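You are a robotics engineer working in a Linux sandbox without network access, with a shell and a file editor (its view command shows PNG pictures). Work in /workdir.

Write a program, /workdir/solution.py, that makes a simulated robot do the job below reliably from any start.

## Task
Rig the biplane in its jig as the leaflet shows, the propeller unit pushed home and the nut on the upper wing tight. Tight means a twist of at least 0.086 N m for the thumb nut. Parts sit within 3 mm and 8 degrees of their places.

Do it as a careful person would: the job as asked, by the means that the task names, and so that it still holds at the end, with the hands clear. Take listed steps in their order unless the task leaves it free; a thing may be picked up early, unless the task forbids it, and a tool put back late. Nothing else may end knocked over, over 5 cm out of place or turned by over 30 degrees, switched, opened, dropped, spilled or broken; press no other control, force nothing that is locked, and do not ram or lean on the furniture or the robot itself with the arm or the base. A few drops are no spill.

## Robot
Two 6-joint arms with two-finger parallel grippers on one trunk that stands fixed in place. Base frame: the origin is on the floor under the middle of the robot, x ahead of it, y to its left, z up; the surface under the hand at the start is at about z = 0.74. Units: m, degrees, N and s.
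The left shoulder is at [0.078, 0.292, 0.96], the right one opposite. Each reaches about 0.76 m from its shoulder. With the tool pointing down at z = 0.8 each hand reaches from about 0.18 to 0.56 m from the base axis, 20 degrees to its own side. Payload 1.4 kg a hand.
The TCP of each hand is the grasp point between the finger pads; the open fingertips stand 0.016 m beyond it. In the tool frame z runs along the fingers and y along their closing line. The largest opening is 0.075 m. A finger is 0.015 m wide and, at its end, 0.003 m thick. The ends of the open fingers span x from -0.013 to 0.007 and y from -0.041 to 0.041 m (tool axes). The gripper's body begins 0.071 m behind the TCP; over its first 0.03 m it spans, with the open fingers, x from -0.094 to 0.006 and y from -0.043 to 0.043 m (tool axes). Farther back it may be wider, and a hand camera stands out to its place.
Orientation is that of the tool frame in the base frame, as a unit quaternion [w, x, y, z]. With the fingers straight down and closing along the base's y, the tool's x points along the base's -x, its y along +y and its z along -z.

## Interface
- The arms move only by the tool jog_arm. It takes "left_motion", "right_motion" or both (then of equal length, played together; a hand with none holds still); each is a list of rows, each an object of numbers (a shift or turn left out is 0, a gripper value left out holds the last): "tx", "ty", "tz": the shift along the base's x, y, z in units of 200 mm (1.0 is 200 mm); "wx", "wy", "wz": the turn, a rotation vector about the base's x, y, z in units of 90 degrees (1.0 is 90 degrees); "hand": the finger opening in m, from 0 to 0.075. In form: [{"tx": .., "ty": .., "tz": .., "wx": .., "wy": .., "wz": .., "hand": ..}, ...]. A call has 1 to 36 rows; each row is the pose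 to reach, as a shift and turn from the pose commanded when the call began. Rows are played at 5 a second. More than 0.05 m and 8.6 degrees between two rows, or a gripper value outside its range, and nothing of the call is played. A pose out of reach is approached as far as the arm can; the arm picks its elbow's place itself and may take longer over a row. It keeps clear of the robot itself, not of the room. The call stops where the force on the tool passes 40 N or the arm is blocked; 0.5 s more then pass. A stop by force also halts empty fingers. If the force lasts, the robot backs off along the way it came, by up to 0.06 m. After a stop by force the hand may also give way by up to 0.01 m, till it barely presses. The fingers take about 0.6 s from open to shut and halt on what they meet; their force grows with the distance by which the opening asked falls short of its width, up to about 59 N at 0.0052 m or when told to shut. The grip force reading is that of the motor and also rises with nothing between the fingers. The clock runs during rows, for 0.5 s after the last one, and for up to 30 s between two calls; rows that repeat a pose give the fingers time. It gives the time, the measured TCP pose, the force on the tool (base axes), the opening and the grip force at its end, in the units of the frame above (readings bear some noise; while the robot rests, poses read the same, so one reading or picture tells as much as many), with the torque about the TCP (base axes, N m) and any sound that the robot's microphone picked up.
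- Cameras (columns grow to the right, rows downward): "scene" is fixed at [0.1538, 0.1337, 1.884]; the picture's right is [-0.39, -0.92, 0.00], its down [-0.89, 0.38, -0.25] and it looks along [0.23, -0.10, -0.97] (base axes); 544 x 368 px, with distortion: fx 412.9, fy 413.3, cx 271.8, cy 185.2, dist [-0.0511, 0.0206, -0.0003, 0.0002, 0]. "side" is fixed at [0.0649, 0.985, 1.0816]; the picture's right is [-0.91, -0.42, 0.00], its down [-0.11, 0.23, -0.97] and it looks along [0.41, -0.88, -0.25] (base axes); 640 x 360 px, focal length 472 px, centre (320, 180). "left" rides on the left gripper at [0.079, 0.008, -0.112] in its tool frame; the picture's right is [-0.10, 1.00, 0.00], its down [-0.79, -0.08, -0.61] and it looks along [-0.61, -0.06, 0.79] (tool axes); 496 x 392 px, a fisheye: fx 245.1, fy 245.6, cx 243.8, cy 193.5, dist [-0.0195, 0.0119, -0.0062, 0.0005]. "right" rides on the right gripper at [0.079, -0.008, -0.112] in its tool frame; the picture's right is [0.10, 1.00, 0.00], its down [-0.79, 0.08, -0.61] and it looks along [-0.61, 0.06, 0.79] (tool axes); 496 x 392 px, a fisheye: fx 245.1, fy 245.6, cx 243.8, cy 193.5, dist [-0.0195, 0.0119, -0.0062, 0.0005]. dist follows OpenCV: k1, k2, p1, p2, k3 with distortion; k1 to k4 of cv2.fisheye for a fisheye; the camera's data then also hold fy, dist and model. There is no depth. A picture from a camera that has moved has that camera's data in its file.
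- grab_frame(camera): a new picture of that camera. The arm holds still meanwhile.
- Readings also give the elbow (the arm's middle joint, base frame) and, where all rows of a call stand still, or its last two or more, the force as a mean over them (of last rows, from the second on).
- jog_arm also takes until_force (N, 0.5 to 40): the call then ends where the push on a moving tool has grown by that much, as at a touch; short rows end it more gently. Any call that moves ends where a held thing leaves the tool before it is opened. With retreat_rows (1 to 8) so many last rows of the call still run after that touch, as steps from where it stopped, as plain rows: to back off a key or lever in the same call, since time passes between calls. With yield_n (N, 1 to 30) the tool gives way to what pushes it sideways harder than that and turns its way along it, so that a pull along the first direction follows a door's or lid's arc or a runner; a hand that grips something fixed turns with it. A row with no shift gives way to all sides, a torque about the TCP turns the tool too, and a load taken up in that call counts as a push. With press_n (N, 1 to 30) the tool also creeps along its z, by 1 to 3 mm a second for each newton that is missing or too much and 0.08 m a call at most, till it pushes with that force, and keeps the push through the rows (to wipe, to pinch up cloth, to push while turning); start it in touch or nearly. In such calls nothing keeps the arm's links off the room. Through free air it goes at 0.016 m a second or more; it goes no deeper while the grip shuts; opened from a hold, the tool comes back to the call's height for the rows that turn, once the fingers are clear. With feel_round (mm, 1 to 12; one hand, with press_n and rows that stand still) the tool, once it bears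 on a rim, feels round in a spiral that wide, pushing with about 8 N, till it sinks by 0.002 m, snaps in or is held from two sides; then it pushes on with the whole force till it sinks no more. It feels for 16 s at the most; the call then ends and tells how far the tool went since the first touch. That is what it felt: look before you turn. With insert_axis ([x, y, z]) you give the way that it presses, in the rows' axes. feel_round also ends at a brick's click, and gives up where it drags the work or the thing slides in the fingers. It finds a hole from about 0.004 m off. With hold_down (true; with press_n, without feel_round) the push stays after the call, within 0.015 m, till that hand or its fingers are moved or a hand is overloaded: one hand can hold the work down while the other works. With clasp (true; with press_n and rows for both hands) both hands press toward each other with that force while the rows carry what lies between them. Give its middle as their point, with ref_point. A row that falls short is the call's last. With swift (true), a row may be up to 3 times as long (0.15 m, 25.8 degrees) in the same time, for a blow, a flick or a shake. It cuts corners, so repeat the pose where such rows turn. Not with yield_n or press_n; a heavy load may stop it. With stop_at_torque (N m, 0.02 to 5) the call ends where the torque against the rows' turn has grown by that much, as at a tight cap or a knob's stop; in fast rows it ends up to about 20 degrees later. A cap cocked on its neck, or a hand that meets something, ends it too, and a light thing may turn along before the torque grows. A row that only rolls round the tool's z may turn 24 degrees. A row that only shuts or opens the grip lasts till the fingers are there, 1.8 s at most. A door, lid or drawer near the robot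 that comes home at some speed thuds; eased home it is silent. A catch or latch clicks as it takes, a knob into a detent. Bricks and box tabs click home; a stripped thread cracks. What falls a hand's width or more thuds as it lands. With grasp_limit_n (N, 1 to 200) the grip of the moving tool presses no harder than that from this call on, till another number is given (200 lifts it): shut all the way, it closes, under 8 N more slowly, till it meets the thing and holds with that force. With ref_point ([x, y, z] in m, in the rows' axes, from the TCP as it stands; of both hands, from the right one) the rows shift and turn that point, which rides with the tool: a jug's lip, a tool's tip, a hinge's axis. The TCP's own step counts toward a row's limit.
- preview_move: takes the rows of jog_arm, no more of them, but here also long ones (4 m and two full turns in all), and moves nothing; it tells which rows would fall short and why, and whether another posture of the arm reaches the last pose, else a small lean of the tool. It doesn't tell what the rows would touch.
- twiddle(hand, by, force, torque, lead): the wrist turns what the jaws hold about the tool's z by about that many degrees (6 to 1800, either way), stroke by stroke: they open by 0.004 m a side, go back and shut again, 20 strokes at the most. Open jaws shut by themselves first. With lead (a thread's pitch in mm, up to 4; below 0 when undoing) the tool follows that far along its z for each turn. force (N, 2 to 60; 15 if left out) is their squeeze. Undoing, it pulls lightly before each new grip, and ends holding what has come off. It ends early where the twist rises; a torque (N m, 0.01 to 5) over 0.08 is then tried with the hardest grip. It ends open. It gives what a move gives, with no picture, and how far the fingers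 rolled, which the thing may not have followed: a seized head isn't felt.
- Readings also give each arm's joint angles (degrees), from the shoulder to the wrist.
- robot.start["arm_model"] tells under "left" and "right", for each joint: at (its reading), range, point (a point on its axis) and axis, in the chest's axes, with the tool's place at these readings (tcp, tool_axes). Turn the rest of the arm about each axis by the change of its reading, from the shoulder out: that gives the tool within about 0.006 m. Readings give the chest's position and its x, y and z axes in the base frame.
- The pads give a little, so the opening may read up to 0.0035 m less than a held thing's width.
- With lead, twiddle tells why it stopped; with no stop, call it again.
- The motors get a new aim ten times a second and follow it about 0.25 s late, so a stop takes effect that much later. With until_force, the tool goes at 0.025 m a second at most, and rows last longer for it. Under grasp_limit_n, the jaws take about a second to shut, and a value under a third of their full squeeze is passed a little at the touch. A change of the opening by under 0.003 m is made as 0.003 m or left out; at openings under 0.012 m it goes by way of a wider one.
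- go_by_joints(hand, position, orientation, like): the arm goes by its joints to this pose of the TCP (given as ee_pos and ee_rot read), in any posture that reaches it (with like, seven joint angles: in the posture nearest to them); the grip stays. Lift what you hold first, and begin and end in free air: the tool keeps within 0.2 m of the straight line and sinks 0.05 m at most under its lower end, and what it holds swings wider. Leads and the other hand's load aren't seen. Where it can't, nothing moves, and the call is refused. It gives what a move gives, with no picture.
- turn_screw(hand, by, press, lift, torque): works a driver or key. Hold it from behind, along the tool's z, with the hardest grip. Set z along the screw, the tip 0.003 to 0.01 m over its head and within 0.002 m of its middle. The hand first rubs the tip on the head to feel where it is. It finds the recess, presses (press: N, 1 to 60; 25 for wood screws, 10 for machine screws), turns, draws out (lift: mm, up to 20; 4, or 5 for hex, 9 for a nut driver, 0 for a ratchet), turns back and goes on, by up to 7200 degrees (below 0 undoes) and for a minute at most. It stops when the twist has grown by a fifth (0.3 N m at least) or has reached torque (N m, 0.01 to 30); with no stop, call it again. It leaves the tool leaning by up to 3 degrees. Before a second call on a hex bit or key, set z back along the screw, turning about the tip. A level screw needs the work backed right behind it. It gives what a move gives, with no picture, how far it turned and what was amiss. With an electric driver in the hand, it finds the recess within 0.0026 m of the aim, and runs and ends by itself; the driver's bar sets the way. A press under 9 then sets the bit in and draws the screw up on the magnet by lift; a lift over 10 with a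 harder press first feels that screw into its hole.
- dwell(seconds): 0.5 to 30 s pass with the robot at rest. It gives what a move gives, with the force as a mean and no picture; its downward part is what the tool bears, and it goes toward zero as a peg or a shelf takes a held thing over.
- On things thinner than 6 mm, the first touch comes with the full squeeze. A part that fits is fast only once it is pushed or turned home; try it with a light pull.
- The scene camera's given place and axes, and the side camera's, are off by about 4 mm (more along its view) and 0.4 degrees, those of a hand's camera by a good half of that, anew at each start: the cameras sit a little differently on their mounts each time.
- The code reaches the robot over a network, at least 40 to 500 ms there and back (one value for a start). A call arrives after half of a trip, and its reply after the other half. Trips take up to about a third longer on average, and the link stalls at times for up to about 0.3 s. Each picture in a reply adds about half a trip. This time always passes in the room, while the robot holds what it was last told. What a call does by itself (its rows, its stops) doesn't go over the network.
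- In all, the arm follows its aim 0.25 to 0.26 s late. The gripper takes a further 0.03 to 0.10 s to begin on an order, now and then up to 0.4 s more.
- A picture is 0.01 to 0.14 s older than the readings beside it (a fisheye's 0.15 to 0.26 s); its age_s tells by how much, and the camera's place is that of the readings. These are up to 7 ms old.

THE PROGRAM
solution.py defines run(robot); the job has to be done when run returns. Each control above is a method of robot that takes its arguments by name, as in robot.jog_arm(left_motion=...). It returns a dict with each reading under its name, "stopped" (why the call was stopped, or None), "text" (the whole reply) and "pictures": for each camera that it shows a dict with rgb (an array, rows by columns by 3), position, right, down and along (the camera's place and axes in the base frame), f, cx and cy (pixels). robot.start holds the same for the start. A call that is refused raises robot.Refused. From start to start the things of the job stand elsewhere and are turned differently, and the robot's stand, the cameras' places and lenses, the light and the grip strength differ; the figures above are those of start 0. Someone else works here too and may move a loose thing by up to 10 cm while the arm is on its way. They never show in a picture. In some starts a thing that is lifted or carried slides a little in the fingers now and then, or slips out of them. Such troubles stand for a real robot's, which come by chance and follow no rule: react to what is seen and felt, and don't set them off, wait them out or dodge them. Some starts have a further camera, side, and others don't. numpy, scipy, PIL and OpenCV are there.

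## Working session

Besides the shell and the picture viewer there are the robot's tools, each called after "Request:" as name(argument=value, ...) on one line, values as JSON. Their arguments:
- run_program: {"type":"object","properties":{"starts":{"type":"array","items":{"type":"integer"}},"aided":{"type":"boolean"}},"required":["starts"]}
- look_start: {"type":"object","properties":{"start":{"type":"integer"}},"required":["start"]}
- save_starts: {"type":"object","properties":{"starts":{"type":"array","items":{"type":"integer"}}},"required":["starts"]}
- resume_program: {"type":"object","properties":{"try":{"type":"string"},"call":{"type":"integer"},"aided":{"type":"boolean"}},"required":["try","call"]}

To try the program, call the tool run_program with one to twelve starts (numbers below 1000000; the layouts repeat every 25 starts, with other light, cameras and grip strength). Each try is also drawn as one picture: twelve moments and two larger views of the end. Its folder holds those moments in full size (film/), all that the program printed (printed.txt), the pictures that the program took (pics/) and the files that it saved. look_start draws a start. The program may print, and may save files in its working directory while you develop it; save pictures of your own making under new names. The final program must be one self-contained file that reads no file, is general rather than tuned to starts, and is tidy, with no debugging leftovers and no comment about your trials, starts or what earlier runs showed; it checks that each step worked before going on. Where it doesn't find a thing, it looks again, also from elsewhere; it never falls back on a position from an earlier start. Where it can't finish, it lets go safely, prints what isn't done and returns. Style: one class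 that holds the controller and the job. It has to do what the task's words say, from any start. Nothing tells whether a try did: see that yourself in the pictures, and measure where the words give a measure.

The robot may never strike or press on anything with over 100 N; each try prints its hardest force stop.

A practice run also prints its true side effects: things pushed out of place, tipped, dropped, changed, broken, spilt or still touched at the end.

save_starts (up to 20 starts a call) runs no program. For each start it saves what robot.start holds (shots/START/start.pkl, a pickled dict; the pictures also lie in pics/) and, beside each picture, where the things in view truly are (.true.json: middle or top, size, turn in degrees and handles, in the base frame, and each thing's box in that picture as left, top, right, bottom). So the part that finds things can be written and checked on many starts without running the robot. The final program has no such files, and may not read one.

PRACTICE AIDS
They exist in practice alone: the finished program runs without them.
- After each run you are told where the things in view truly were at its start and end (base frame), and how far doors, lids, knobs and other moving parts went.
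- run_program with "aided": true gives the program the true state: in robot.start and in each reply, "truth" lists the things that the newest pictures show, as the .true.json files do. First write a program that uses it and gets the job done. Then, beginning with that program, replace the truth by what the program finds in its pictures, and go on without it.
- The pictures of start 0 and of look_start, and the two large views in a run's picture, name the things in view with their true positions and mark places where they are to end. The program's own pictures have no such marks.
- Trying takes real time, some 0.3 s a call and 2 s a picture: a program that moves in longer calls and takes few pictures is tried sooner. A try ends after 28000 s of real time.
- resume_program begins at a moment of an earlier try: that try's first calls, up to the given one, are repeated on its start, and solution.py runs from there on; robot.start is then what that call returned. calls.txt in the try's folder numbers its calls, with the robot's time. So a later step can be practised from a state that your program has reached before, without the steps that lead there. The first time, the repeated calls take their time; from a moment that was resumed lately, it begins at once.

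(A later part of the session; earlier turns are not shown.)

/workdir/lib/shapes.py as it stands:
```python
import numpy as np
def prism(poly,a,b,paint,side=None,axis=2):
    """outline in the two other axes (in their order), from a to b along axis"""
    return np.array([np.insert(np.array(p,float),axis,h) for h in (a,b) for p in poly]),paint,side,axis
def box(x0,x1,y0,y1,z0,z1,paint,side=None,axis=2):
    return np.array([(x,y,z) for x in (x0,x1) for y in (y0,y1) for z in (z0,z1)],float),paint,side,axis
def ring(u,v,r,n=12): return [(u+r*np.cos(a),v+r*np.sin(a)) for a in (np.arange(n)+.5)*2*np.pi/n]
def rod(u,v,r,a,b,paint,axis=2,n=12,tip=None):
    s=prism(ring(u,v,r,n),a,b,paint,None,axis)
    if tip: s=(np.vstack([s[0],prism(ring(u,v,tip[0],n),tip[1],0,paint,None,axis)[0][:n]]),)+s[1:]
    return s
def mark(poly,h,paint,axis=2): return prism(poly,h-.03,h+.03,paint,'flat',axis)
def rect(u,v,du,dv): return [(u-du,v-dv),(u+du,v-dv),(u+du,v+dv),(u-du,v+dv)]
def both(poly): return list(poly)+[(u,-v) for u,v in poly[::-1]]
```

```bash
cd /workdir && cat lib/vis.py lib/models.py lib/models2.py && cat fit.json lib/fit.json 2>/dev/null
```

```text
import numpy as np, cv2
from scipy.spatial import ConvexHull
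from cam import *

PAINT=dict(green=(100,140,112),mdf=(200,145,85),burnt=(62,34,20),grey=(66,66,74),red=(205,62,55),cream=(240,235,210),blue=(52,92,190),
    birch=(215,180,120),walnut=(130,75,35),yellow=(225,195,40),steel=(190,190,195),orange=(225,110,35),black=(40,40,42),hole=(30,22,20),paper=(225,222,215),
    hand=(55,52,52),line=(130,60,52),seat=(70,70,72))

class Model:
    """convex solids (mm points, paint, side paint, axis); points only move, topology from the first build"""
    def __init__(s,solids):
        s.V=[];s.N=[];s.D=[];s.col=[];s.E=[];s.span=[];s.vspan=[];s.mat=[];s.flat=[]
        nv=nf=0
        for pts,paint,side,axis in solids:
            pts=np.asarray(pts,float)/1000; hull=ConvexHull(pts); planes=[]
            for eq in hull.equations:
                if not any(eq[:3]@q[:3]>0.99999 for q in planes): planes.append(eq)
            planes=np.array(planes); on=np.abs(pts@planes[:,:3].T+planes[:,3])<2e-6
            flat=side=='flat'
            for a in range(len(planes)):
                s.mat.append(side if side and not flat and abs(planes[a,axis])<0.9 else paint); s.flat.append(flat)
                for b in range(a):
                    k=np.flatnonzero(on[:,a]&on[:,b])
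                    if len(k)>=2:
                        t=pts[k]@np.cross(planes[a,:3],planes[b,:3]); i,j=k[t.argmin()],k[t.argmax()]
                        if np.linalg.norm(pts[i]-pts[j])>4e-4: s.E.append((nv+i,nv+j,nf+a,nf+b))
            s.V.append(pts); s.N.append(planes[:,:3]); s.D.append(-planes[:,3])
            s.span.append((nf,nf+len(planes))); s.vspan.append((nv,nv+len(pts))); nv+=len(pts); nf+=len(planes)
        s.mid=np.array([(v.min(0)+v.max(0))/2 for v in s.V]); s.rad=np.array([np.linalg.norm(v-m,axis=1).max() for v,m in zip(s.V,s.mid)])
        s.V=np.vstack(s.V); s.N=np.vstack(s.N); s.D=np.concatenate(s.D); s.E=np.array(s.E); s.flat=np.array(s.flat)
        s.col=np.array([PAINT[m] for m in s.mat],float)
        s.sharp=(s.N[s.E[:,2]]*s.N[s.E[:,3]]).sum(1)<0.8
    def cast(s,o,r,depth,face):
        """nearer hits of the rays r from o overwrite depth and face; returns which rays were hit"""
        hit=np.zeros(len(r),bool); c=s.mid-o; dist=np.linalg.norm(c,axis=1)
        lim=np.where(dist>s.rad,np.sqrt(np.maximum(dist**2-s.rad**2,0)),-9)
        near=(c.astype(np.float32)@r.T.astype(np.float32))>=(lim-1e-6)[:,None].astype(np.float32); gap=s.D-s.N@o
        for i in np.flatnonzero(near.any(1)):
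            k=np.flatnonzero(near[i]); a,b=s.span[i]; den=s.N[a:b]@r[k].T; t=gap[a:b,None]/np.where(np.abs(den)<1e-12,1e-12,den)
            tin=np.where(den<0,t,-9); f=tin.argmax(0); tin=tin.max(0)
            ok=(tin<np.where(den>=0,t,9).min(0))&(tin>0)&(tin<depth[k]); k=k[ok]
            depth[k]=tin[ok]; face[k]=a+f[ok]; hit[k]=True
        return hit

def cast(bodies,C,rays):
    n=len(rays); depth=np.full(n,9.); face=np.zeros(n,int); who=np.full(n,-1); col=np.full((n,3),np.nan); nor=np.zeros((n,3))
    for i,(m,P) in enumerate(bodies):
        M=inv(P)@C; h=m.cast(M[:3,3],rays@M[:3,:3].T,depth,face)
        who[h]=i; nor[h]=m.N[face[h]]@P[:3,:3].T; col[h]=m.col[face[h]]*(0.68+0.32*nor[h,2:])
    return who,face,depth,col,nor

def render(bodies,lens,C,uv):
    who,face,depth,col,nor=cast(bodies,C,lens.rays(uv.reshape(-1,2)))
    return np.nan_to_num(col).reshape(uv.shape[:2]+(3,)),who.reshape(uv.shape[:2])

def outline(bodies,which,lens,C,spacing=5.,rim=66):
    """visible edge points of the bodies listed in which"""
    out=[]
    for i in which:
        m,P=bodies[i]; M=inv(C)@P; o=inv(M)[:3,3]; front=m.N@o>m.D; fa,fb=front[m.E[:,2]],front[m.E[:,3]]
        E=m.E[(fa^fb)|(fa&fb&m.sharp&~m.flat[m.E[:,2]])]
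        A,B=ap(M,m.V[E[:,0]]),ap(M,m.V[E[:,1]]); a,b=np.linalg.norm(A,axis=1),np.linalg.norm(B,axis=1)
        ang=np.arccos(np.clip((A*B).sum(1)/a/b,-1,1)); px=ang*lens.f[0]
        n=np.where(px>1.5,np.maximum(np.round(px/(spacing*np.sqrt(np.maximum(px/60,1)))),1),0).astype(int)
        e=np.repeat(np.arange(len(E)),n); f=(np.arange(len(e))-np.repeat(np.cumsum(n)-n,n)+0.5)/n[e]
        wa,wb=np.sin((1-f)*ang[e])/a[e],np.sin(f*ang[e])/b[e]; t=wb/(wa+wb)
        X=A[e]+t[:,None]*(B-A)[e]; u=lens.project(X); tan=lens.project(X+1e-4*(B-A)[e])-u; tan/=np.linalg.norm(tan,axis=1,keepdims=True)+1e-12
        ok=(X[:,2]>np.cos(np.radians(rim))*np.linalg.norm(X,axis=1))&(u>4).all(1)&(u<[lens.w-5,lens.h-5]).all(1)
        if lens.fish: ok&=np.linalg.norm(u-lens.c,axis=1)<252
        out.append(np.c_[np.full(len(e),i),E[e],t,u,tan,np.linalg.norm(X,axis=1),np.minimum(px[e],9)][ok])
    S=np.vstack(out); u=S[:,6:8]; n=S[:,[9,8]]*[-1,1]
    who,face,depth,col,nor=cast(bodies,C,lens.rays(u[:,None]+np.array([-2,-.4,.4,2])[:,None]*n[:,None]).reshape(-1,3))
    who,face,depth=[x.reshape(-1,4) for x in (who,face,depth)]; col=col.reshape(-1,4,3); nor=nor.reshape(-1,4,3)
    near=np.abs(depth[:,1:3]-S[:,10:11])<0.025*S[:,10:11]; own=(who[:,1:3]==S[:,:1])&((face[:,1:3]==S[:,3:4])|(face[:,1:3]==S[:,4:5]))
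    lc=np.log(col+12); step=lc[:,2]-lc[:,1]
    differ=~(np.abs(step).max(1)<0.03)|(np.abs(depth[:,1]-depth[:,2])>0.004)|((nor[:,1]*nor[:,2]).sum(1)<0.8)
    ok=own.any(1)&differ&(depth[:,1:3].min(1)>S[:,10]*0.97)
    narrow=np.maximum(np.nan_to_num(np.abs(lc[:,0]-lc[:,1]),nan=0).max(1),np.nan_to_num(np.abs(lc[:,3]-lc[:,2]),nan=0).max(1))
    side=np.stack([np.where(np.isnan(lc[:,0]),lc[:,1],(lc[:,0]+lc[:,1])/2),np.where(np.isnan(lc[:,3]),lc[:,2],(lc[:,2]+lc[:,3])/2)],1)
    R=dict(body=S[:,0].astype(int),v=S[:,1:3].astype(int),t=S[:,5],u=u,n=n,side=side,who=who[:,[0,3]],narrow=narrow,len=S[:,11])
    R={k:v[ok] for k,v in R.items()}; R['X']=np.zeros((ok.sum(),3))
    for i in which:
        k=R['body']==i; V=bodies[i][0].V; R['X'][k]=V[R['v'][k,0]]*(1-R['t'][k,None])+V[R['v'][k,1]]*R['t'][k,None]
    return R

def chroma(l): return l-l.mean(-1,keepdims=True)
def match(img,S,reach,tint=None,K=4):
    """candidate edge places along each sample's normal, with how well their colours fit"""
    u,n=S['u'],S['n']; N=len(u); h=0.5 if reach<10 else 1.; w=int(round(1.5/h+.01)); s=np.arange(-reach-w*h-h,reach+w*h+h+.01,h)
    if N==0: S['off']=S['score']=np.zeros((0,K)); S['w']=np.zeros(0); return S
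    pts=u[:,None]+s[:,None]*n[:,None]; tan=(n[:,::-1]*[1,-1]*np.clip(S['len']/5,0.3,1.3)[:,None])[:,None]
    prof=sum(cv2.remap(img,(pts+k*tan).astype(np.float32),None,cv2.INTER_CUBIC if h<1 else cv2.INTER_LINEAR,borderMode=cv2.BORDER_REPLICATE) for k in (-1,0,1))/3
    prof=np.maximum(prof,0); lp=np.log(prof+12); A,B=lp[:,:-2*w],lp[:,2*w:]; m=A.shape[1]
    G=prof[:,w+1:w+1+m]-prof[:,w-1:w-1+m]; g=np.linalg.norm(G,axis=2)
    peak=(g[:,1:-1]>=g[:,:-2])&(g[:,1:-1]>g[:,2:])
    off=s[w+1:w+m-1]+h*0.5*(g[:,:-2]-g[:,2:])/np.minimum(g[:,:-2]-2*g[:,1:-1]+g[:,2:],-1e-6)
    A,B=A[:,1:-1],B[:,1:-1]; D=B-A; E=(S['side'][:,1]-S['side'][:,0]); known=~np.isnan(E[:,0]); E=np.nan_to_num(E)[:,None]*0.8
    Ec,El=chroma(E),E.mean(2); nc=np.linalg.norm(Ec,axis=2)
    cost=((chroma(D)-Ec)**2).sum(2)/(0.09+0.35*nc)**2+(D.mean(2)-El)**2/(0.3+0.35*np.abs(El))**2
    cost[~known]=1.5
    if tint is not None:
        for k,X in enumerate((A,B)):
            e=np.nan_to_num(S['side'][:,k])[:,None]; c=(chroma(X-tint-e)**2).sum(2)/(0.16+0.3*nc+0.15*~known[:,None])**2+((X-tint-e).mean(2)/0.7)**2
            cost+=np.where(np.isnan(S['side'][:,k,:1]),0,c*np.where(known,0.5,1)[:,None])
    gg=(g[:,1:-1]/(2*h))**2; score=peak*np.exp(-cost/2)*gg/(gg+7**2)
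    k=np.argsort(-score,axis=1)[:,:K]; S['off']=np.take_along_axis(off,k,1); S['score']=np.take_along_axis(score,k,1)
    S['w']=1/(1+4*S['narrow'])
    return S

def pick(S,moved,sigma):
    """residual and weight of each sample, given how far it has moved along its normal"""
    r=S['off']-moved[:,None]; p=S['score']*np.exp(-0.5*(r/sigma)**2); tot=p.sum(1)
    return (p*r).sum(1)/(tot+1e-12),tot/(tot+0.08)

def jac(lens,Xc,n):
    """image shift along n per shift of the camera-frame point"""
    u=lens.project(Xc); return u,np.stack([((lens.project(Xc+d)-u)*n).sum(1) for d in np.eye(3)*1e-5],1)/1e-5
from shapes import *
import json,os
class P(dict):
    def __getattr__(s,k): return s[k]
DEF=dict(
 bench=dict(x0=-75,x1=403,y0=-768,y1=183),
 jig=dict(x0=-66,x1=139,w=110,h=8,sy=57,st=4,s0=-26,s1=26,sh=40,px=-12,py=57,tx=85,tt=3,tw=17,th=56,nw=10,ew=13,eh=60,ax=-56,bx=129,ay=100,pr=1.5,ph=45,hx=0,hz=24,hr=9),
 rack=dict(x0=-27,x1=203,w=70,h=5,ry=36,rw=3,r0=-27,r1=203,rh=15),
 stand=dict(x0=-85,x1=85,w=46,h=5,ax=-22,at=3,aw=24,ah=42,bx=58,bt=3,bw=16,bh=48,sx=-5,sy=32),
 tray=dict(x0=-152,x1=47,w=68,h=5,b0=-16,b1=16,bw=56,bh=15,sx0=-142,sx1=37,sy=58,c0=-134,c1=-114,cw=9,ch=20,d0=-111,d1=-101,dw=5,dh=24),
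 lower=dict(a=128,bx=-18,by=137,cx=0,dx=18,dy=137,ey=128,t=4,ry=15.5,rw=1.5,r0=-21,r1=21,rh=8,sy=97,sx=0,sl=12,sw=4.5,sh=11,hx=-12,hy=57,hw=2),
 upper=dict(a=128,bx=-18,by=137,cx=0,dx=18,dy=137,ey=128,t=4,h0=-8,h1=8,hw=2,sy=97,sx=0,sl=8,sw=2,p0=52,p1=63,p2=70,p3=81,px=23),
 tail=dict(ay=12,bx=-11,by=45,cx=-2,dx=10,dy=53,ey=44,t=3,h0=-12,h1=13,hw=1.7,s0=-6,s1=7,sw=1.8),
)
def bench(p): return [box(p.x0,p.x1,p.y0,p.y1,-25,0,'green')]
def jig(p):
    S=[box(p.x0,p.x1,-p.w,p.w,0,p.h,'mdf')]
    for k in (-1,1):
        S+=[box(p.s0,p.s1,k*p.sy-p.st,k*p.sy+p.st,p.h,p.sh,'mdf','burnt',1),rod(p.px,k*p.py,p.pr,p.sh,p.ph,'steel',n=8)]
        S+=[prism([(k*p.nw,p.th),(k*p.tw,p.th),(k*p.tw,p.eh),(k*p.ew,p.eh)],p.tx-p.tt,p.tx+p.tt,'mdf','burnt',0)]
    return S+[box(p.tx-p.tt,p.tx+p.tt,-p.tw,p.tw,p.h,p.th,'mdf','burnt',0)]
def rack(p): return [box(p.x0,p.x1,-p.w,p.w,0,p.h,'grey')]+[box(p.r0,p.r1,k*p.ry-p.rw,k*p.ry+p.rw,p.h,p.rh,'grey') for k in (-1,1)]
def stand(p): return [box(p.x0,p.x1,-p.w,p.w,0,p.h,'grey'),box(p.ax-p.at,p.ax+p.at,-p.aw,p.aw,p.h,p.ah,'grey'),box(p.bx-p.bt,p.bx+p.bt,-p.bw,p.bw,p.h,p.bh,'grey')]
def tray(p): return [box(p.x0,p.x1,-p.w,p.w,0,p.h,'grey'),box(p.b0,p.b1,-p.bw,p.bw,p.h,p.bh,'grey'),box(p.c0,p.c1,-p.cw,p.cw,p.h,p.ch,'grey'),box(p.d0,p.d1,-p.dw,p.dw,p.h,p.dh,'grey')]
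def wing(p): return both([(-26,p.a),(p.bx,p.by),(p.cx,140),(p.dx,p.dy),(26,p.ey)])
def lower(p):
    S=[prism(wing(p),0,p.t,'red')]
    for k in (-1,1):
        S+=[box(p.r0,p.r1,k*p.ry-p.rw,k*p.ry+p.rw,p.t,p.rh,'burnt'),box(p.sx-p.sl,p.sx+p.sl,k*p.sy-p.sw,k*p.sy+p.sw,p.t,p.sh,'burnt'),mark(rect(p.hx,k*p.hy,p.hw,p.hw),p.t,'hole')]
    return S
def upper(p):
    S=[prism(wing(p),0,p.t,'cream')]+[mark(rect(x,0,p.hw,p.hw),p.t,'hole') for x in (p.h0,p.h1)]
    for k in (-1,1): S+=[mark(rect(p.sx,k*p.sy,p.sl,p.sw),p.t,'hole'),mark([(-p.px,k*p.p0),(-p.px,k*p.p1),(p.px,k*p.p3),(p.px,k*p.p2)],p.t,'red')]
    return S
def tail(p):
    return [prism(both([(-19,p.ay),(p.bx,p.by),(p.cx,54),(p.dx,p.dy),(19,p.ey)]),0,p.t,'red'),mark(rect((p.s0+p.s1)/2,0,(p.s1-p.s0)/2,p.sw),p.t,'hole')]+[mark(rect(x,0,p.hw,p.hw),p.t,'hole') for x in (p.h0,p.h1)]
exec(open('/workdir/lib/models2.py').read()) if os.path.exists('/workdir/lib/models2.py') else None
PAR={k:P(v) for k,v in DEF.items()}
if os.path.exists('/workdir/fit.json'):
    for k,v in json.load(open('/workdir/fit.json')).items():
        if k in PAR: PAR[k].update({a:b for a,b in v.items() if a in PAR[k]})
def solids(k,p=None): return globals()[k](p or PAR[k])
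DEF.update(
 fus=dict(x0=-58.7,x1=134.3,w=13,tw=8,top=27,nx=-42,nt=25,nb=-4,b=-5,n0=-28,n1=28,e0=-26.5,e1=26.5,ax=38,bx=70,tb=15,tt=27,sx=-11,sr=2,sh=64,dx=7,dr=1.7,dh=56,cx=29,cr=7.3,
   l0=-56,l1=37,lz=11.5,lw=1.7,wx=-45,wy=31.5,wz=-26,wr=11,wt=2.5,gw=4,gy=11,gt=2,p0=103,p1=129,pr=1.4,ph=33,s0=109,s1=123,sw=1.6,kz=12,kw=6.3,kh=6.3,hr=6),
 strut=dict(w=11.5,a=7.5,b=12,c=21,ww=6,d=39,e=48,f=53,tw=7.5,g=58,te=6),
 fin=dict(tw=6.5,t=16,a=-14,b=-5,bz=42,c=6,cz=51,d=16,dz=49,e=21,ez=36,f=17,r0=8,r1=14.5,rz0=17,rz1=47),
 prop=dict(e0=-21,ew=11,eh=11,pw=6,ph=6,pl=13,hr=4,h0=-33,bx=-28,bw=5,bt=1.2,by=40,tw=2,a=25),
 pylon=dict(l=17,w=6,h=22,c=1.5,h0=-9,h1=9,hw=2.2,hv=2.2),
 nut=dict(r=10,h=13,hr=2.2),
 leaflet=dict(w=210,x0=-68,x1=58,h=290,t=3),
)
DEF['jig'].update(x0=-68,x1=135,s0=-24,s1=24,px=-11.6,tx=80,hz=28.5,hr=8.5,ax=-58,bx=125)
DEF['lower'].update(ix=7.5,iw=2.2); DEF['tail'].update(cx=-2)
DEF['stand'].update(ew=15,eh=50)
def jig(p):
    S=[box(p.x0,p.x1,-p.w,p.w,0,p.h,'mdf')]
    for k in (-1,1):
        S+=[box(p.s0,p.s1,k*p.sy-p.st,k*p.sy+p.st,p.h,p.sh,'mdf','burnt',1),rod(p.px,k*p.py,p.pr,p.sh,p.ph,'steel',n=8)]
        S+=[prism([(k*p.nw,p.th),(k*p.tw,p.th),(k*p.tw,p.eh),(k*p.ew,p.eh)],p.tx-p.tt,p.tx+p.tt,'mdf','burnt',0)]
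        S+=[mark(ring(p.hx,p.hz,p.hr,14),k*p.sy+j*p.st,'burnt',1) for j in (-1,1)]+[mark(ring(x,k*p.ay,3.2,8),p.h,'steel') for x in (p.ax,p.bx)]
    return S+[box(p.tx-p.tt,p.tx+p.tt,-p.tw,p.tw,p.h,p.th,'mdf','burnt',0)]
def stand(p): return [box(p.x0,p.x1,-p.w,p.w,0,p.h,'grey'),box(p.ax-p.at,p.ax+p.at,-p.aw,p.aw,p.h,p.ah,'grey'),box(p.bx-p.bt,p.bx+p.bt,-p.bw,p.bw,p.h,p.bh,'grey')]+[box(p.ax-p.at,p.ax+p.at,k*p.ew,k*p.aw,p.ah,p.eh,'grey') for k in (-1,1)]+[mark(ring(p.sx,k*p.sy,3.2,8),p.h,'steel') for k in (-1,1)]
def tail(p):
    return [prism(both([(-19,p.ay),(p.bx,p.by),(p.cx,54),(p.dx,54),(19,p.ey)]),0,p.t,'red'),mark(rect((p.s0+p.s1)/2,0,(p.s1-p.s0)/2,p.sw),p.t,'hole')]+[mark(rect(x,0,p.hw,p.hw),p.t,'hole') for x in (p.h0,p.h1)]
def lower(p):
    S=[prism(wing(p),0,p.t,'red')]
    for k in (-1,1):
        S+=[box(p.r0,p.r1,k*p.ry-p.rw,k*p.ry+p.rw,p.t,p.rh,'burnt'),box(p.sx-p.sl,p.sx+p.sl,k*p.sy-p.sw,k*p.sy+p.sw,p.t,p.sh,'burnt'),mark(rect(p.hx,k*p.hy,p.hw,p.hw),p.t,'hole')]
        S+=[mark(rect(p.sx+j*(p.sl+p.ix)/2,k*p.sy,(p.sl-p.ix)/2,p.iw),p.sh,'birch') for j in (-1,1)]
    return S
def fus(p):
    side=lambda poly: prism(poly,-p.w,p.w,'blue',None,1)
    S=[side([(p.x0,0),(p.ax,0),(p.ax,p.top),(p.nx,p.top),(p.x0,p.nt)]),side([(p.x0,0),(p.x0,p.nb),(p.nx,p.b),(p.n0,p.b),(p.e0,0)]),side([(p.e1,0),(p.n1,p.b),(p.ax,p.b),(p.ax,0)])]
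    S+=[(np.array([(x,k*w,z) for x,w,zs in ((p.ax,p.w,(p.b,p.top)),(p.bx,p.tw,(p.tb,p.top))) for k in (-1,1) for z in zs]),'blue',None,2),box(p.bx,p.x1,-p.tw,p.tw,p.tb,p.top,'blue')]
    S+=[rod(p.sx,0,p.sr,p.top,p.sh,'steel',n=8),rod(p.dx,0,p.dr,p.top,p.dh,'birch',n=8),mark(ring(p.cx,0,p.cr,14),p.top,'seat'),mark(rect((p.s0+p.s1)/2,0,(p.s1-p.s0)/2,p.sw),p.top,'hole'),mark(rect(0,p.kz,p.kw,p.kh),p.x0,'hole',0)]
    S+=[rod(x,0,p.pr,p.top,p.ph,'birch',n=6) for x in (p.p0,p.p1)]
    for k in (-1,1):
        S+=[mark(rect((p.l0+p.l1)/2,p.lz,(p.l1-p.l0)/2,p.lw),k*p.w,'cream',1),rod(p.wx,p.wz,p.wr,k*(p.wy-p.wt),k*(p.wy+p.wt),'black',1,14),mark(ring(p.wx,p.wz,p.hr,10),k*(p.wy+p.wt),'cream',1)]
        S+=[prism([(k*(p.gy-p.gt),p.nb),(k*(p.gy+p.gt),p.nb),(k*(p.wy-p.wt),p.wz+2*p.gt),(k*(p.wy-p.wt),p.wz)],p.wx-p.gw,p.wx+p.gw,'walnut',None,0)]
    return S
def strut(p):
    cut=lambda rows: prism([(k*w,z) for w,z in rows for k in (-1,1)],-1.5,1.5,'walnut','burnt',1)
    return [cut([(p.te,0),(p.tw,2),(p.tw,p.a)]),cut([(p.w,p.a),(p.w,p.b),(p.ww,p.c)]),cut([(p.ww,p.c),(p.ww,p.d)]),cut([(p.ww,p.d),(p.w,p.e),(p.w,p.f)]),cut([(p.tw,p.f),(p.tw,p.g),(p.te,60)])]
def fin(p):
    return [prism([(p.a,p.t),(p.b,p.bz),(p.c,p.cz),(p.d,p.dz),(p.e,p.ez),(p.f,p.t)],-1.5,1.5,'cream',None,1),box(-p.tw,p.tw,-1.5,1.5,0,p.t,'cream')]+[mark(rect((p.r0+p.r1)/2,(p.rz0+p.rz1)/2,(p.r1-p.r0)/2,(p.rz1-p.rz0)/2),k*1.5,'red',1) for k in (-1,1)]
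def prop(p):
    return [box(p.e0,0,-p.ew,p.ew,-p.eh,p.eh,'steel'),box(0,p.pl,-p.pw,p.pw,-p.ph,p.ph,'birch','burnt',2),rod(0,0,p.hr,p.h0,p.e0,'orange',0,10)]
def pylon(p):
    return [prism(both([(-p.l,p.w-p.c),(p.c-p.l,p.w),(p.l-p.c,p.w),(p.l,p.w-p.c)]),0,p.h,'birch')]+[mark(rect(x,0,w,w),z,'hole') for x,w in ((p.h0,p.hw),(p.h1,p.hv)) for z in (0,p.h)]
def nut(p): return [rod(0,0,p.r,0,p.h,'yellow',n=20)]+[mark(ring(0,0,p.hr,8),z,'hole') for z in (0,p.h)]
def leaflet(p): return [prism([(p.x0,0),(p.x0+p.t,0),(p.x1+p.t,p.h),(p.x1,p.h)],-p.w,p.w,'paper',None,1)]
{"bench": {"x0": -82.569, "x1": 400.822, "y0": -774.38, "y1": 183.359}, "jig": {"x0": -67.919, "x1": 135.257, "w": 109.679, "h": 8.914, "sy": 55.049, "st": 4.962, "s0": -24.0, "s1": 23.729, "sh": 44.704, "px": -11.813, "py": 55.042, "tx": 79.839, "tt": 2.99, "tw": 16.058, "th": 58.645, "nw": 5.885, "ew": 10.289, "eh": 63.693, "ax": -58.166, "bx": 125.889, "ay": 100.13, "pr": 1.781, "ph": 51.725, "hx": -0.168, "hz": 26.755, "hr": 9.084}, "rack": {"x0": -32.789, "x1": 201.327, "w": 69.745, "h": 4.869, "ry": 35.859, "rw": 3.873, "r0": -32.864, "r1": 201.436, "rh": 14.634}, "stand": {"x0": -90.785, "x1": 79.065, "w": 45.973, "h": 4.608, "ax": -22.819, "at": 3.994, "aw": 22.069, "ah": 43.599, "bx": 57.093, "bt": 2.944, "bw": 16.133, "bh": 58.422, "sx": -10.89, "sy": 32.105, "ew": 13.901, "eh": 50.605}, "tray": {"x0": -154.777, "x1": 44.685, "w": 67.729, "h": 5.059, "b0": -15.041, "b1": 14.98, "bw": 55.939, "bh": 15.531, "sx0": -142.0, "sx1": 37.0, "sy": 58.0, "c0": -133.751, "c1": -115.767, "cw": 8.808, "ch": 19.647, "d0": -113.841, "d1": -104.052, "dw": 4.813, "dh": 24.738}, "lower": {"a": 127.678, "bx": -20.187, "by": 136.48, "cx": -5.808, "dx": 14.168, "dy": 137.516, "ey": 129.596, "t": 4.165, "ry": 15.496, "rw": 1.61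, "r0": -21.894, "r1": 18.307, "rh": 8.013, "sy": 95.748, "sx": -1.999, "sl": 11.463, "sw": 4.959, "sh": 10.865, "hx": -12.881, "hy": 55.746, "hw": 1.336, "ix": 7.761, "iw": 2.063}, "upper": {"a": 128.076, "bx": -19.606, "by": 137.163, "cx": -6.277, "dx": 14.128, "dy": 137.877, "ey": 129.858, "t": 4.06, "h0": -8.863, "h1": 9.116, "hw": 1.934, "sy": 95.783, "sx": 0.0, "sl": 10.311, "sw": 1.764, "p0": 48.452, "p1": 59.76, "p2": 67.94, "p3": 79.497, "px": 24.17}, "tail": {"ay": 16.257, "bx": -12.208, "by": 46.025, "cx": -2.245, "dx": 11.754, "dy": 54.155, "ey": 46.088, "t": 2.771, "h0": -13.604, "h1": 12.878, "hw": 1.494, "s0": -6.003, "s1": 6.723, "sw": 1.398}, "fus": {"x0": -58.7, "x1": 134.214, "w": 13.079, "tw": 7.379, "top": 28.265, "nx": -35.556, "nt": 25.306, "nb": -4.45, "b": -5.08, "n0": -27.635, "n1": 29.851, "e0": -25.654, "e1": 25.165, "ax": 36.533, "bx": 72.145, "tb": 13.094, "tt": 27.0, "sx": -14.484, "sr": 2.158, "sh": 64.0, "dx": 3.536, "dr": 2.065, "dh": 56.046, "cx": 27.937, "cr": 7.924, "l0": -56.876, "l1": 36.541, "lz": 11.479, "lw": 1.722, "wx": -43.868, "wy": 31.936, "wz": -23.722, "wr": 13.759, "wt": 2.116, "gw": 4.334, "gy": 5.646, "gt": 1.838, "p0": 102.006, "p1": 128.055, "pr": 1.672, "ph": 31.228, "s0": 109.903, "s1": 120.159, "sw": 1.432, "kz": 11.038, "kw": 6.635, "kh": 7.26, "hr": 9.291}, "strut": {"w": 11.34, "a": 7.554, "b": 16.075, "c": 24.824, "ww": 5.996, "d": 41.813, "e": 51.225, "f": 54.577, "tw": 7.85, "g": 57.421, "te": 6.0}, "fin": {"tw": 6.5, "t": 15.887, "a": -13.519, "b": -5.128, "bz": 40.638, "c": 4.036, "cz": 50.718, "d": 16.11, "dz": 49.859, "e": 21.338, "ez": 35.949, "f": 18.514, "r0": 7.64, "r1": 14.137, "rz0": 17.888, "rz1": 47.005}, "prop": {"e0": -21.0, "ew": 10.541, "eh": 9.788, "pw": 5.88, "ph": 6.06, "pl": 12.784, "hr":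 4.131, "h0": -30.75, "bx": -28.0, "bw": 5.0, "bt": 1.2, "by": 40.0, "tw": 2.0, "a": 25.0}, "pylon": {"l": 17.026, "w": 5.989, "h": 21.984, "c": 1.613, "h0": -7.095, "h1": 7.081, "hw": 2.299, "hv": 2.2}, "nut": {"r": 9.022, "h": 14.17, "hr": 1.375}, "leaflet": {"w": 210.001, "x0": -68.0, "x1": 58.0, "h": 290.0, "t": 3.0}}
```

```bash
cd /workdir && cat lib/ba.py tools/kfit.py tools/truths.py tools/mont.py tools/zoom.py tools/crop.py solution.py
```

```text
import numpy as np, pickle, json, os, cv2
from vis import *
import models
from dev import CAM
def handmask(w):
    from shapes import box
    S=[box(-100,8,-50,50,-200,-66,'hand')]
    for k in (-1,1):
        S.append((np.array([(x,k*(w/2+y),z) for x,y,z in [(9,-2,18),(-15,-2,18),(9,6,18),(-15,6,18),(10,-3,-72),(-98,-3,-72),(10,36,-72),(-98,36,-72),(10,36,-52),(-98,36,-52)]]),'hand',None,2))
    return Model(S)
def step(M,d,about=None):
    c=M[:3,3] if about is None else about
    R=rv(d[3:]); return T(R@M[:3,:3],c+R@(M[:3,3]-c)+d[:3])
class Scene:
    """one run's frames: bodies name->[kind,pose,free dof mask]"""
    def __init__(s,run):
        s.run=run; d=pickle.load(open(f'/workdir/runs/{run}/data.pkl','rb')); s.data=d; s.F=d['frames']; s.B={}
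        for f in s.F: f['lens']=Lens(f); f['C0']=campose(f); f['C']=f['C0'].copy(); f['img']=f['rgb'].astype(np.float32); f['tint']=None
        s.path=f'/workdir/runs/{run}/poses.pkl'
        if os.path.exists(s.path):
            Cs,s.B=pickle.load(open(s.path,'rb'))
            for f,C in zip(s.F,Cs): f['C']=C
    def save(s): pickle.dump(([f['C'] for f in s.F],s.B),open(s.path,'wb'))
    def bodies(s,f):
        B=[(MOD[k],P) for k,P,_ in s.B.values()]
        if f['cam'] in CAM: B.append((MASK,f['C']@inv(CAM[f['cam']])))
        return B
    def samples(s,f,reach,names=None,spacing=5):
        L=list(s.B); S=outline(s.bodies(f),[i for i,k in enumerate(L) if names is None or k in names],f['lens'],f['C'],spacing)
        ok=(S['who']!=len(L)).all(1)
        if 'leaflet' in L: ok&=(S['who']!=L.index('leaflet')).all(1)
        S={k:v[ok] for k,v in S.items()}
        return match(f['img'],S,reach,f['tint'])
    def world(s,S):
        X=S['X'].copy()
        for i,(k,P,_) in enumerate(s.B.values()): m=S['body']==i; X[m]=ap(P,S['X'][m])
        return X
    def locate(s,f,names=None,reaches=(30,10,4)):
        for reach in reaches:
            S=s.samples(f,reach,names,8); X=s.world(S); C=f['C']
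            for it,sg in enumerate(np.geomspace(min(reach/3,4),max(reach/12,.6),7)):
                Xc=ap(inv(C),X); u,g=jac(f['lens'],Xc,S['n']); g=g@C[:3,:3].T; J=-np.c_[g,np.cross(X-C[:3,3],g)]; mv=((u-S['u'])*S['n']).sum(1)
                if it==0 and reach>=20:
                    a=np.radians(np.arange(-7,7.1,1)); W=np.stack(np.meshgrid(a,a,a[::2]),-1).reshape(-1,3)@C[:3,:3].T
                    tab=(S['score'][:,None]*np.exp(-.5*((S['off'][:,None]-np.arange(-40,41)[:,None])/3.5)**2)).max(2)
                    sc=tab[np.arange(len(X)),np.clip(np.round(W@J[:,3:].T).astype(int)+40,0,80)].sum(1)
                    C=step(C,np.r_[0,0,0,W[sc.argmax()]]); continue
                r,w=pick(S,mv,sg); w=w*S['w']/sg**2; I=np.diag([1/.006**2]*3+[1/.1**2]*3)*10
                e=np.r_[f['C0'][:3,3]-C[:3,3],lg(f['C0'][:3,:3]@C[:3,:3].T)]
                C=step(C,np.linalg.solve(J.T@(J*w[:,None])+I,J.T@(w*r)+I@e*.2))
            f['C']=C
        return np.mean(np.abs(r[w>0])),np.mean(w*sg**2/S['w'])
    def show(s,i,scale=2,names=None,box=None,gamma=0.75,pts=False):
        f=s.F[i]; L=list(s.B); S=outline(s.bodies(f),[i for i,k in enumerate(L) if names is None or k in names],f['lens'],f['C'],max(1,5/scale))
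        im=f['rgb'][...,::-1]; x0,y0,x1,y1=box or (0,0,im.shape[1],im.shape[0])
        im=cv2.copyMakeBorder(im,300,300,300,300,0)[y0+300:y1+300,x0+300:x1+300]
        im=np.clip((im/max(np.percentile(im,99.5),1))**gamma*255,0,255).astype(np.uint8); im=cv2.resize(im,None,fx=scale,fy=scale,interpolation=cv2.INTER_CUBIC)
        for u in (S['u']-[x0,y0]+.5)*scale-.5:
            if 0<=u[0]<im.shape[1]-1 and 0<=u[1]<im.shape[0]-1: im[int(round(u[1])),int(round(u[0]))]=(255,255,0); im[int(round(u[1])),int(round(u[0]))-1]=(90,0,90)
        if f['cam'] in CAM: im=im[::-1,::-1].copy()
        cv2.putText(im,str(i),(3,14),0,0.5,(255,0,255),1); return im
    def around(s,i,name,p=(0,0,0),half=.04,size=480,**kw):
        f=s.F[i]; X=ap(inv(f['C'])@s.B[name][1],np.array(p)/1000); u=np.round(f['lens'].project(X)).astype(int); h=int(half/np.linalg.norm(X)*f['lens'].f[0])
        return s.show(i,size/(2*h),box=(u[0]-h,u[1]-h,u[0]+h,u[1]+h),**kw)
    def rect(s,i,name,axis,h,ur,vr,ppm,grid=10):
        f=s.F[i]; ax=[k for k in range(3) if k!=axis]; I=np.eye(3)
        im=rectify(f['rgb'],f['lens'],inv(s.B[name][1])@f['C'],I[axis]*h/1000,I[ax[0]],I[ax[1]],ur,vr,ppm,grid)
        cv2.putText(im,str(i),(im.shape[1]-25,im.shape[0]-5),0,0.5,(255,0,255),1); return im
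MOD={}; MASK=handmask(75)
def rebuild():
    for k in models.PAR: MOD[k]=Model(models.solids(k))
rebuild()
def verts(k,p): return np.vstack([x[0] for x in models.solids(k,p)])/1000
def adjust(sets,kinds,reach=4,sigs=(1.5,1,.7,.6),fixed=(),psig=1.0,cams=True,verbose=True,names=None):
    """sets: [(scene,frame idx list)]"""
    col={}; n=0
    for k in kinds:
        for a in models.PAR[k]:
            if k+'.'+a not in fixed: col[k,a]=n; n+=1
    dV={}
    for (k,a) in col:
        p=models.P(models.PAR[k]); p[a]+=.01; dV[k,a]=(verts(k,p)-verts(k,models.PAR[k]))/.01
    items=[]
    for s,idx in sets:
        for b in s.B: col[s.run,b]=n; n+=6
        for i in idx: col[s.run,i]=n; n+=6; items.append((s,i,s.samples(s.F[i],reach,names)))
    p0={k:dict(models.PAR[k]) for k in kinds}
    for sg in sigs:
        H=np.zeros((n,n)); g_=np.zeros(n); V={k:verts(k,models.PAR[k]) for k in kinds}; st=[]
        for s,i,S in items:
            f=s.F[i]; C=f['C']
            for j,(k,P,_) in enumerate(s.B.values()):
                m=S['body']==j
                if k in V: S['X'][m]=V[k][S['v'][m,0]]*(1-S['t'][m,None])+V[k][S['v'][m,1]]*S['t'][m,None]
            X=s.world(S); u,g=jac(f['lens'],ap(inv(C),X),S['n']); g=g@C[:3,:3].T; J=np.zeros((len(X),n))
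            c=col[s.run,i]; J[:,c:c+6]=-np.c_[g,np.cross(X-C[:3,3],g)]
            for j,(b,(k,P,free)) in enumerate(s.B.items()):
                m=S['body']==j; c=col[s.run,b]; J[m,c:c+6]=np.c_[g[m],np.cross(X[m]-P[:3,3],g[m])]*free
                if k in V and m.any():
                    gl=g[m]@P[:3,:3]
                    for a in models.PAR[k]:
                        if (k,a) in dV: J[m,col[k,a]]=((dV[k,a][S['v'][m,0]]*(1-S['t'][m,None])+dV[k,a][S['v'][m,1]]*S['t'][m,None])*gl).sum(1)
            r,w=pick(S,((u-S['u'])*S['n']).sum(1),sg); st.append((np.sqrt((w*r*r).sum()/(w.sum()+1e-9)),w.mean())); w=w*S['w']/sg**2
            nz=np.flatnonzero(np.abs(J).sum(0)); J=J[:,nz]; H[np.ix_(nz,nz)]+=J.T@(J*w[:,None]); g_[nz]+=J.T@(w*r)
        pri=np.zeros(n)
        for key,c in col.items():
            if key in dV: pri[c]=1/psig**2
            elif isinstance(key[1],str): pri[c:c+6]=[1/.002**2]*3+[1/.03**2]*3
            else: pri[c:c+6]=[1/.003**2]*3+[1/.02**2]*3 if cams else 1e14
        H+=np.diag(pri); d=np.linalg.solve(H,g_)
        for (k,a) in dV: models.PAR[k][a]+=d[col[k,a]]
        for s,idx in sets:
            for b in s.B: s.B[b][1]=step(s.B[b][1],d[col[s.run,b]:][:6])
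            for i in idx: s.F[i]['C']=step(s.F[i]['C'],d[col[s.run,i]:][:6])
    rebuild(); sd=np.sqrt(np.diag(np.linalg.inv(H)))
    if verbose:
        print('rms %.2f inl %.2f'%tuple(np.mean(st,0)),'worst',[(items[j][1],round(st[j][1],2)) for j in np.argsort([x[1] for x in st])[:4]])
        for k in kinds: print(k,' '.join('%s=%.1f%s'%(a,v,'?' if (k,a) in col and sd[col[k,a]]>.3 else '') for a,v in models.PAR[k].items()))
def savefit(): json.dump({k:{a:round(float(b),3) for a,b in v.items()} for k,v in models.PAR.items()},open('/workdir/fit.json','w'))
def setpar(k,**kw): models.PAR[k].update(kw); MOD[k]=Model(models.solids(k))
FLAT=np.array([1,1,0,0,0,1]); FIX=np.zeros(6); ALL=np.ones(6)
def standard(s,tr=None):
    tr=tr or s.data['start']['truth']; t={x['name']:x for x in tr}; f=t['tail fin']['centre']; x,y=f[0]-.147,f[1]+.706
    s.B=dict(bench=['bench',T(None,[x,y,.74]),FIX],jig=['jig',T(None,[x+.07,y-.305,.74]),FLAT],rack=['rack',T(None,[x,y,.74]),FIX],stand=['stand',T(None,[x+.083,y-.52,.74]),FIX],tray=['tray',T(None,[x+.142,y-.67,.74]),FIX],
     lower=['lower',T(None,[x,y,.755]),FIX],upper=['upper',T(None,[x+.082,y,.755]),FIX],tail=['tail',T(None,[x+.162,y,.755]),FIX],
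     s1=['strut',T(None,[x+.142,y-.634,.745]),ALL],s2=['strut',T(None,[x+.142,y-.67,.745]),ALL],fin=['fin',T(None,[x+.142,y-.706,.745]),ALL],leaflet=['leaflet',T(None,[x+.32,y-.34,.74]),FLAT])
    f=t['fuselage']; R=Rz(f['yaw']+90)@Ry(f['tilt']); s.B['fus']=['fus',T(R,np.array(f['centre'])-R@[.0378,0,.0135]),ALL]
    return t
import sys,time; sys.path.insert(0,'/workdir/lib')
from ba import *
from scipy.optimize import least_squares
np.set_printoptions(precision=2,suppress=True,linewidth=170)
s=Scene(sys.argv[1]); st=s.data['start']; bad=eval(sys.argv[2])
for h in ('left','right'):
    a=Arm(st,h); F=[f for i,f in enumerate(s.F) if f['cam']==h and i not in bad]
    if not F: continue
    Q=[];TAU=[];RD=[];DIR=[]
    for f in F:
        r=f['read']; q=np.radians(np.array(r[h+'_joint angles'])[[0,1,3,4,5,6]]); M,J,P,A=a.fk(q,True); Q.append(q)
        R=T(q2R(r[h+'_ee_rot']),r[h+'_ee_pos']); RD.append(inv(R)@f['C0'])
        pts=[(P[1]+P[2])/2,(P[2]+P[3])/2,P[3]*.5+P[4]*.5,P[4]*.5+P[5]*.5,ap(M,[-.044,0,-.09])]; m=[1.3,1.0,.45,.4,.8]; first=[1,2,3,4,5]
        TAU.append([sum(mm*np.cross(p-P[j],[0,0,-9.81])@A[j] for p,mm,k in zip(pts,m,first) if k>=j) for j in range(6)])
        DIR.append(J.T@np.r_[r[h+'_wrist_force'],r[h+'_torque']])
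    TAU=np.array(TAU); DIR=np.array(DIR); print(h,'mount',np.mean(RD,0)[:3].round(4).tolist(),'tau range',TAU.min(0),TAU.max(0),'fric',DIR.std(0))
    MT=T(Rot.from_matrix(np.mean(RD,0)[:3,:3]).as_matrix(),np.mean(RD,0)[:3,3])
    def res(x,use):
        x=x*use; out=[]
        for f,q,t,d in zip(F,Q,TAU,DIR):
            dq=np.radians(x[:6]+x[6:12]*t+x[12:18]*np.tanh(t/.05)+x[24:30]*d)
            C=a.fk(q+dq)@inv(a.fk(q))@f['C0']@T(rv(np.radians(x[21:24])),x[18:21]/1000)
            C=T(rv(np.radians(x[33:36])),[0,0,0])@T(None,-a.pt[1])@C; C=T(None,a.pt[1]+x[30:33]/1000)@C
            out.append(np.r_[(C[:3,3]-f['C'][:3,3])*1000,np.degrees(lg(C[:3,:3]@f['C'][:3,:3].T))*4])
        return np.r_[np.ravel(out),x*.02]
    for nm,ks in (('off+mount',[0,3]),('+grav',[0,1,3]),('+sign',[0,1,2,3]),('+fric',[0,1,2,3,4]),('+base',[0,1,2,3,4,5])):
        use=np.zeros(36)
        for k in ks: use[k*6:k*6+6]=1
        o=least_squares(res,np.zeros(36),args=(use,),loss='soft_l1'); e=o.fun[:-36].reshape(-1,6)
        print(nm,'rms mm',np.sqrt((e[:,:3]**2).mean(0)),'deg',np.sqrt((e[:,3:]**2).mean(0))/4)
        if nm in('+grav','+base'): print((o.x*use).reshape(6,6)[ks])
    E=[];TT=[]
    for hh,cmd,r in s.data['log']:
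        if hh!=h or 'out of reach' in r['text']: continue
        q=np.radians(np.array(r[h+'_joint angles'])[[0,1,3,4,5,6]]); M,J,_,_=a.fk(q,True); R=T(q2R(r[h+'_ee_rot']),r[h+'_ee_pos'])
        e=np.r_[cmd[:3,3]-R[:3,3],lg(cmd[:3,:3]@R[:3,:3].T)]
        if np.linalg.norm(e[:3])>.02: break
        E.append(np.degrees(np.linalg.solve(J,e))); TT.append(J.T@np.r_[r[h+'_wrist_force'],r[h+'_torque']])
    E=np.array(E);TT=np.array(TT); print(np.c_[E,TT][:10]); print([np.polyfit(np.radians(E[:,j]),TT[:,j],1) for j in range(6)])
import json,glob,sys,pickle
def truth(i):
    d={}
    for f in sorted(glob.glob(f'/workdir/shots/{i}/pics/*.true.json')):
        n=0
        for t in json.load(open(f))['things']:
            if 'mailing' in t['name']: continue
            k=t['name']
            if k=='wing strut': k+=str(round(t['centre'][1],3))
            d[k]=t
    return d
if __name__=='__main__':
    for i in list(range(28))+[50,51]:
        d=truth(i)
        s=pickle.load(open(f'/workdir/shots/{i}/start.pkl','rb'))
        print('==',i,list(s['pictures']),s['left_ee_pos'],s['right_ee_pos'])
        for k,t in sorted(d.items()):
            if k.startswith('wing strut') or k in('upper wing','tailplane'): continue
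            print('  ',k,t.get('centre'),t.get('yaw'),t.get('tilt'),t.get('foot_top_z'), t.get('size') if i==0 else '')
import sys, cv2, numpy as np, os
# mont.py out scale cols [crop=x0,y0,x1,y1] [rot] files...
a=sys.argv[1:]; out=a[0]; s=float(a[1]); cols=int(a[2]); a=a[3:]
crop=None; rot=False
if a[0].startswith('crop='): crop=list(map(int,a[0][5:].split(','))); a=a[1:]
if a[0]=='rot': rot=True; a=a[1:]
ims=[]
for f in a:
    im=cv2.imread(f)
    if crop: im=im[crop[1]:crop[3],crop[0]:crop[2]]
    if rot: im=im[::-1,::-1]
    im=cv2.resize(im,None,fx=s,fy=s,interpolation=cv2.INTER_CUBIC if s>1 else cv2.INTER_AREA)
    cv2.putText(im,os.path.basename(f)[:-4],(3,14),0,0.5,(255,0,255),1)
    ims.append(im)
H=max(i.shape[0] for i in ims); W=max(i.shape[1] for i in ims)
ims=[cv2.copyMakeBorder(i,0,H-i.shape[0],0,W-i.shape[1],0) for i in ims]
while len(ims)%cols: ims.append(np.zeros_like(ims[0]))
cv2.imwrite(out,np.vstack([np.hstack(ims[r:r+cols]) for r in range(0,len(ims),cols)]))
import sys, cv2, numpy as np, pickle
sys.path.insert(0,'/workdir/lib')
# zoom.py run out size cols idx:cx,cy,half ...   (cx,cy in ROTATED picture px)
run,out,size,cols=sys.argv[1],sys.argv[2],int(sys.argv[3]),int(sys.argv[4])
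d=pickle.load(open(f'/workdir/runs/{run}/data.pkl','rb')); ims=[]
for a in sys.argv[5:]:
    i,r=a.split(':'); cx,cy,h=map(int,r.split(','))
    im=d['frames'][int(i)]['rgb'][::-1,::-1,::-1]
    im=cv2.copyMakeBorder(im,200,200,200,200,0)[200+cy-h:200+cy+h,200+cx-h:200+cx+h]
    im=np.clip((im/max(np.percentile(im,99.5),1))**0.7*255,0,255).astype(np.uint8)
    im=cv2.resize(im,(size,size),interpolation=cv2.INTER_CUBIC); cv2.putText(im,i,(3,14),0,0.5,(255,0,255),1); ims.append(im)
while len(ims)%cols: ims.append(np.zeros_like(ims[0]))
cv2.imwrite(out,np.vstack([np.hstack(ims[r:r+cols]) for r in range(0,len(ims),cols)]))
import sys, cv2
# crop.py src out scale [x0 y0 x1 y1] [rot]
a=sys.argv
im=cv2.imread(a[1]); s=float(a[3])
if len(a)>7:
    x0,y0,x1,y1=map(int,a[4:8]); im=im[y0:y1,x0:x1]
im=cv2.resize(im,None,fx=s,fy=s,interpolation=cv2.INTER_CUBIC)
if a[-1]=='rot': im=im[::-1,::-1]
cv2.imwrite(a[2],im)
import sys; sys.path.insert(0,'/workdir/lib')
from dev import *
def run(robot):
    d=Dev(robot); tr={t['name']:t for t in robot.start['truth']}
    x,y=tr['lower wing']['centre'][:2]
    d.goj('right',T(DOWN,[0.25,-0.45,0.98])); d.goj('left',T(DOWN,[0.25,0.4,0.98])); d.grab('scene')
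    d.survey('left',[x+0.162,y,0.76],0.14,0.80,[(90,-15),(0,-15),(-90,-15)],'tp')
    d.survey('left',[x,y,0.76],0.14,0.80,[(-90,-25),(0,-25),(90,-25)],'lw')
    d.goj('left',T(DOWN,[0.35,0.3,0.95]))
    P=np.array([0.40,-0.10,0.90])
    for pit,zz in ((35,0.0),(10,-0.04)):
        G=d.viewpose('left',P+[0,0.0,zz+0.03],0.27,-60,pit,0.83,up=8); print(G[:3,3])
        d.goj('left',G)
        for yaw,w in ((120,.075),(90,.075),(90,0),(60,0),(30,0),(30,.075),(0,.075),(-30,.03),(-60,.075)):
            R=Rz(yaw)@DOWN; d.goj('right',T(R,P+R@[.03,0,0]),hand=w); d.go('right',d.cmd['right'],hand=w,hold=3); d.grab('left','obs'); d.grab('right','own')
    d.save()
```

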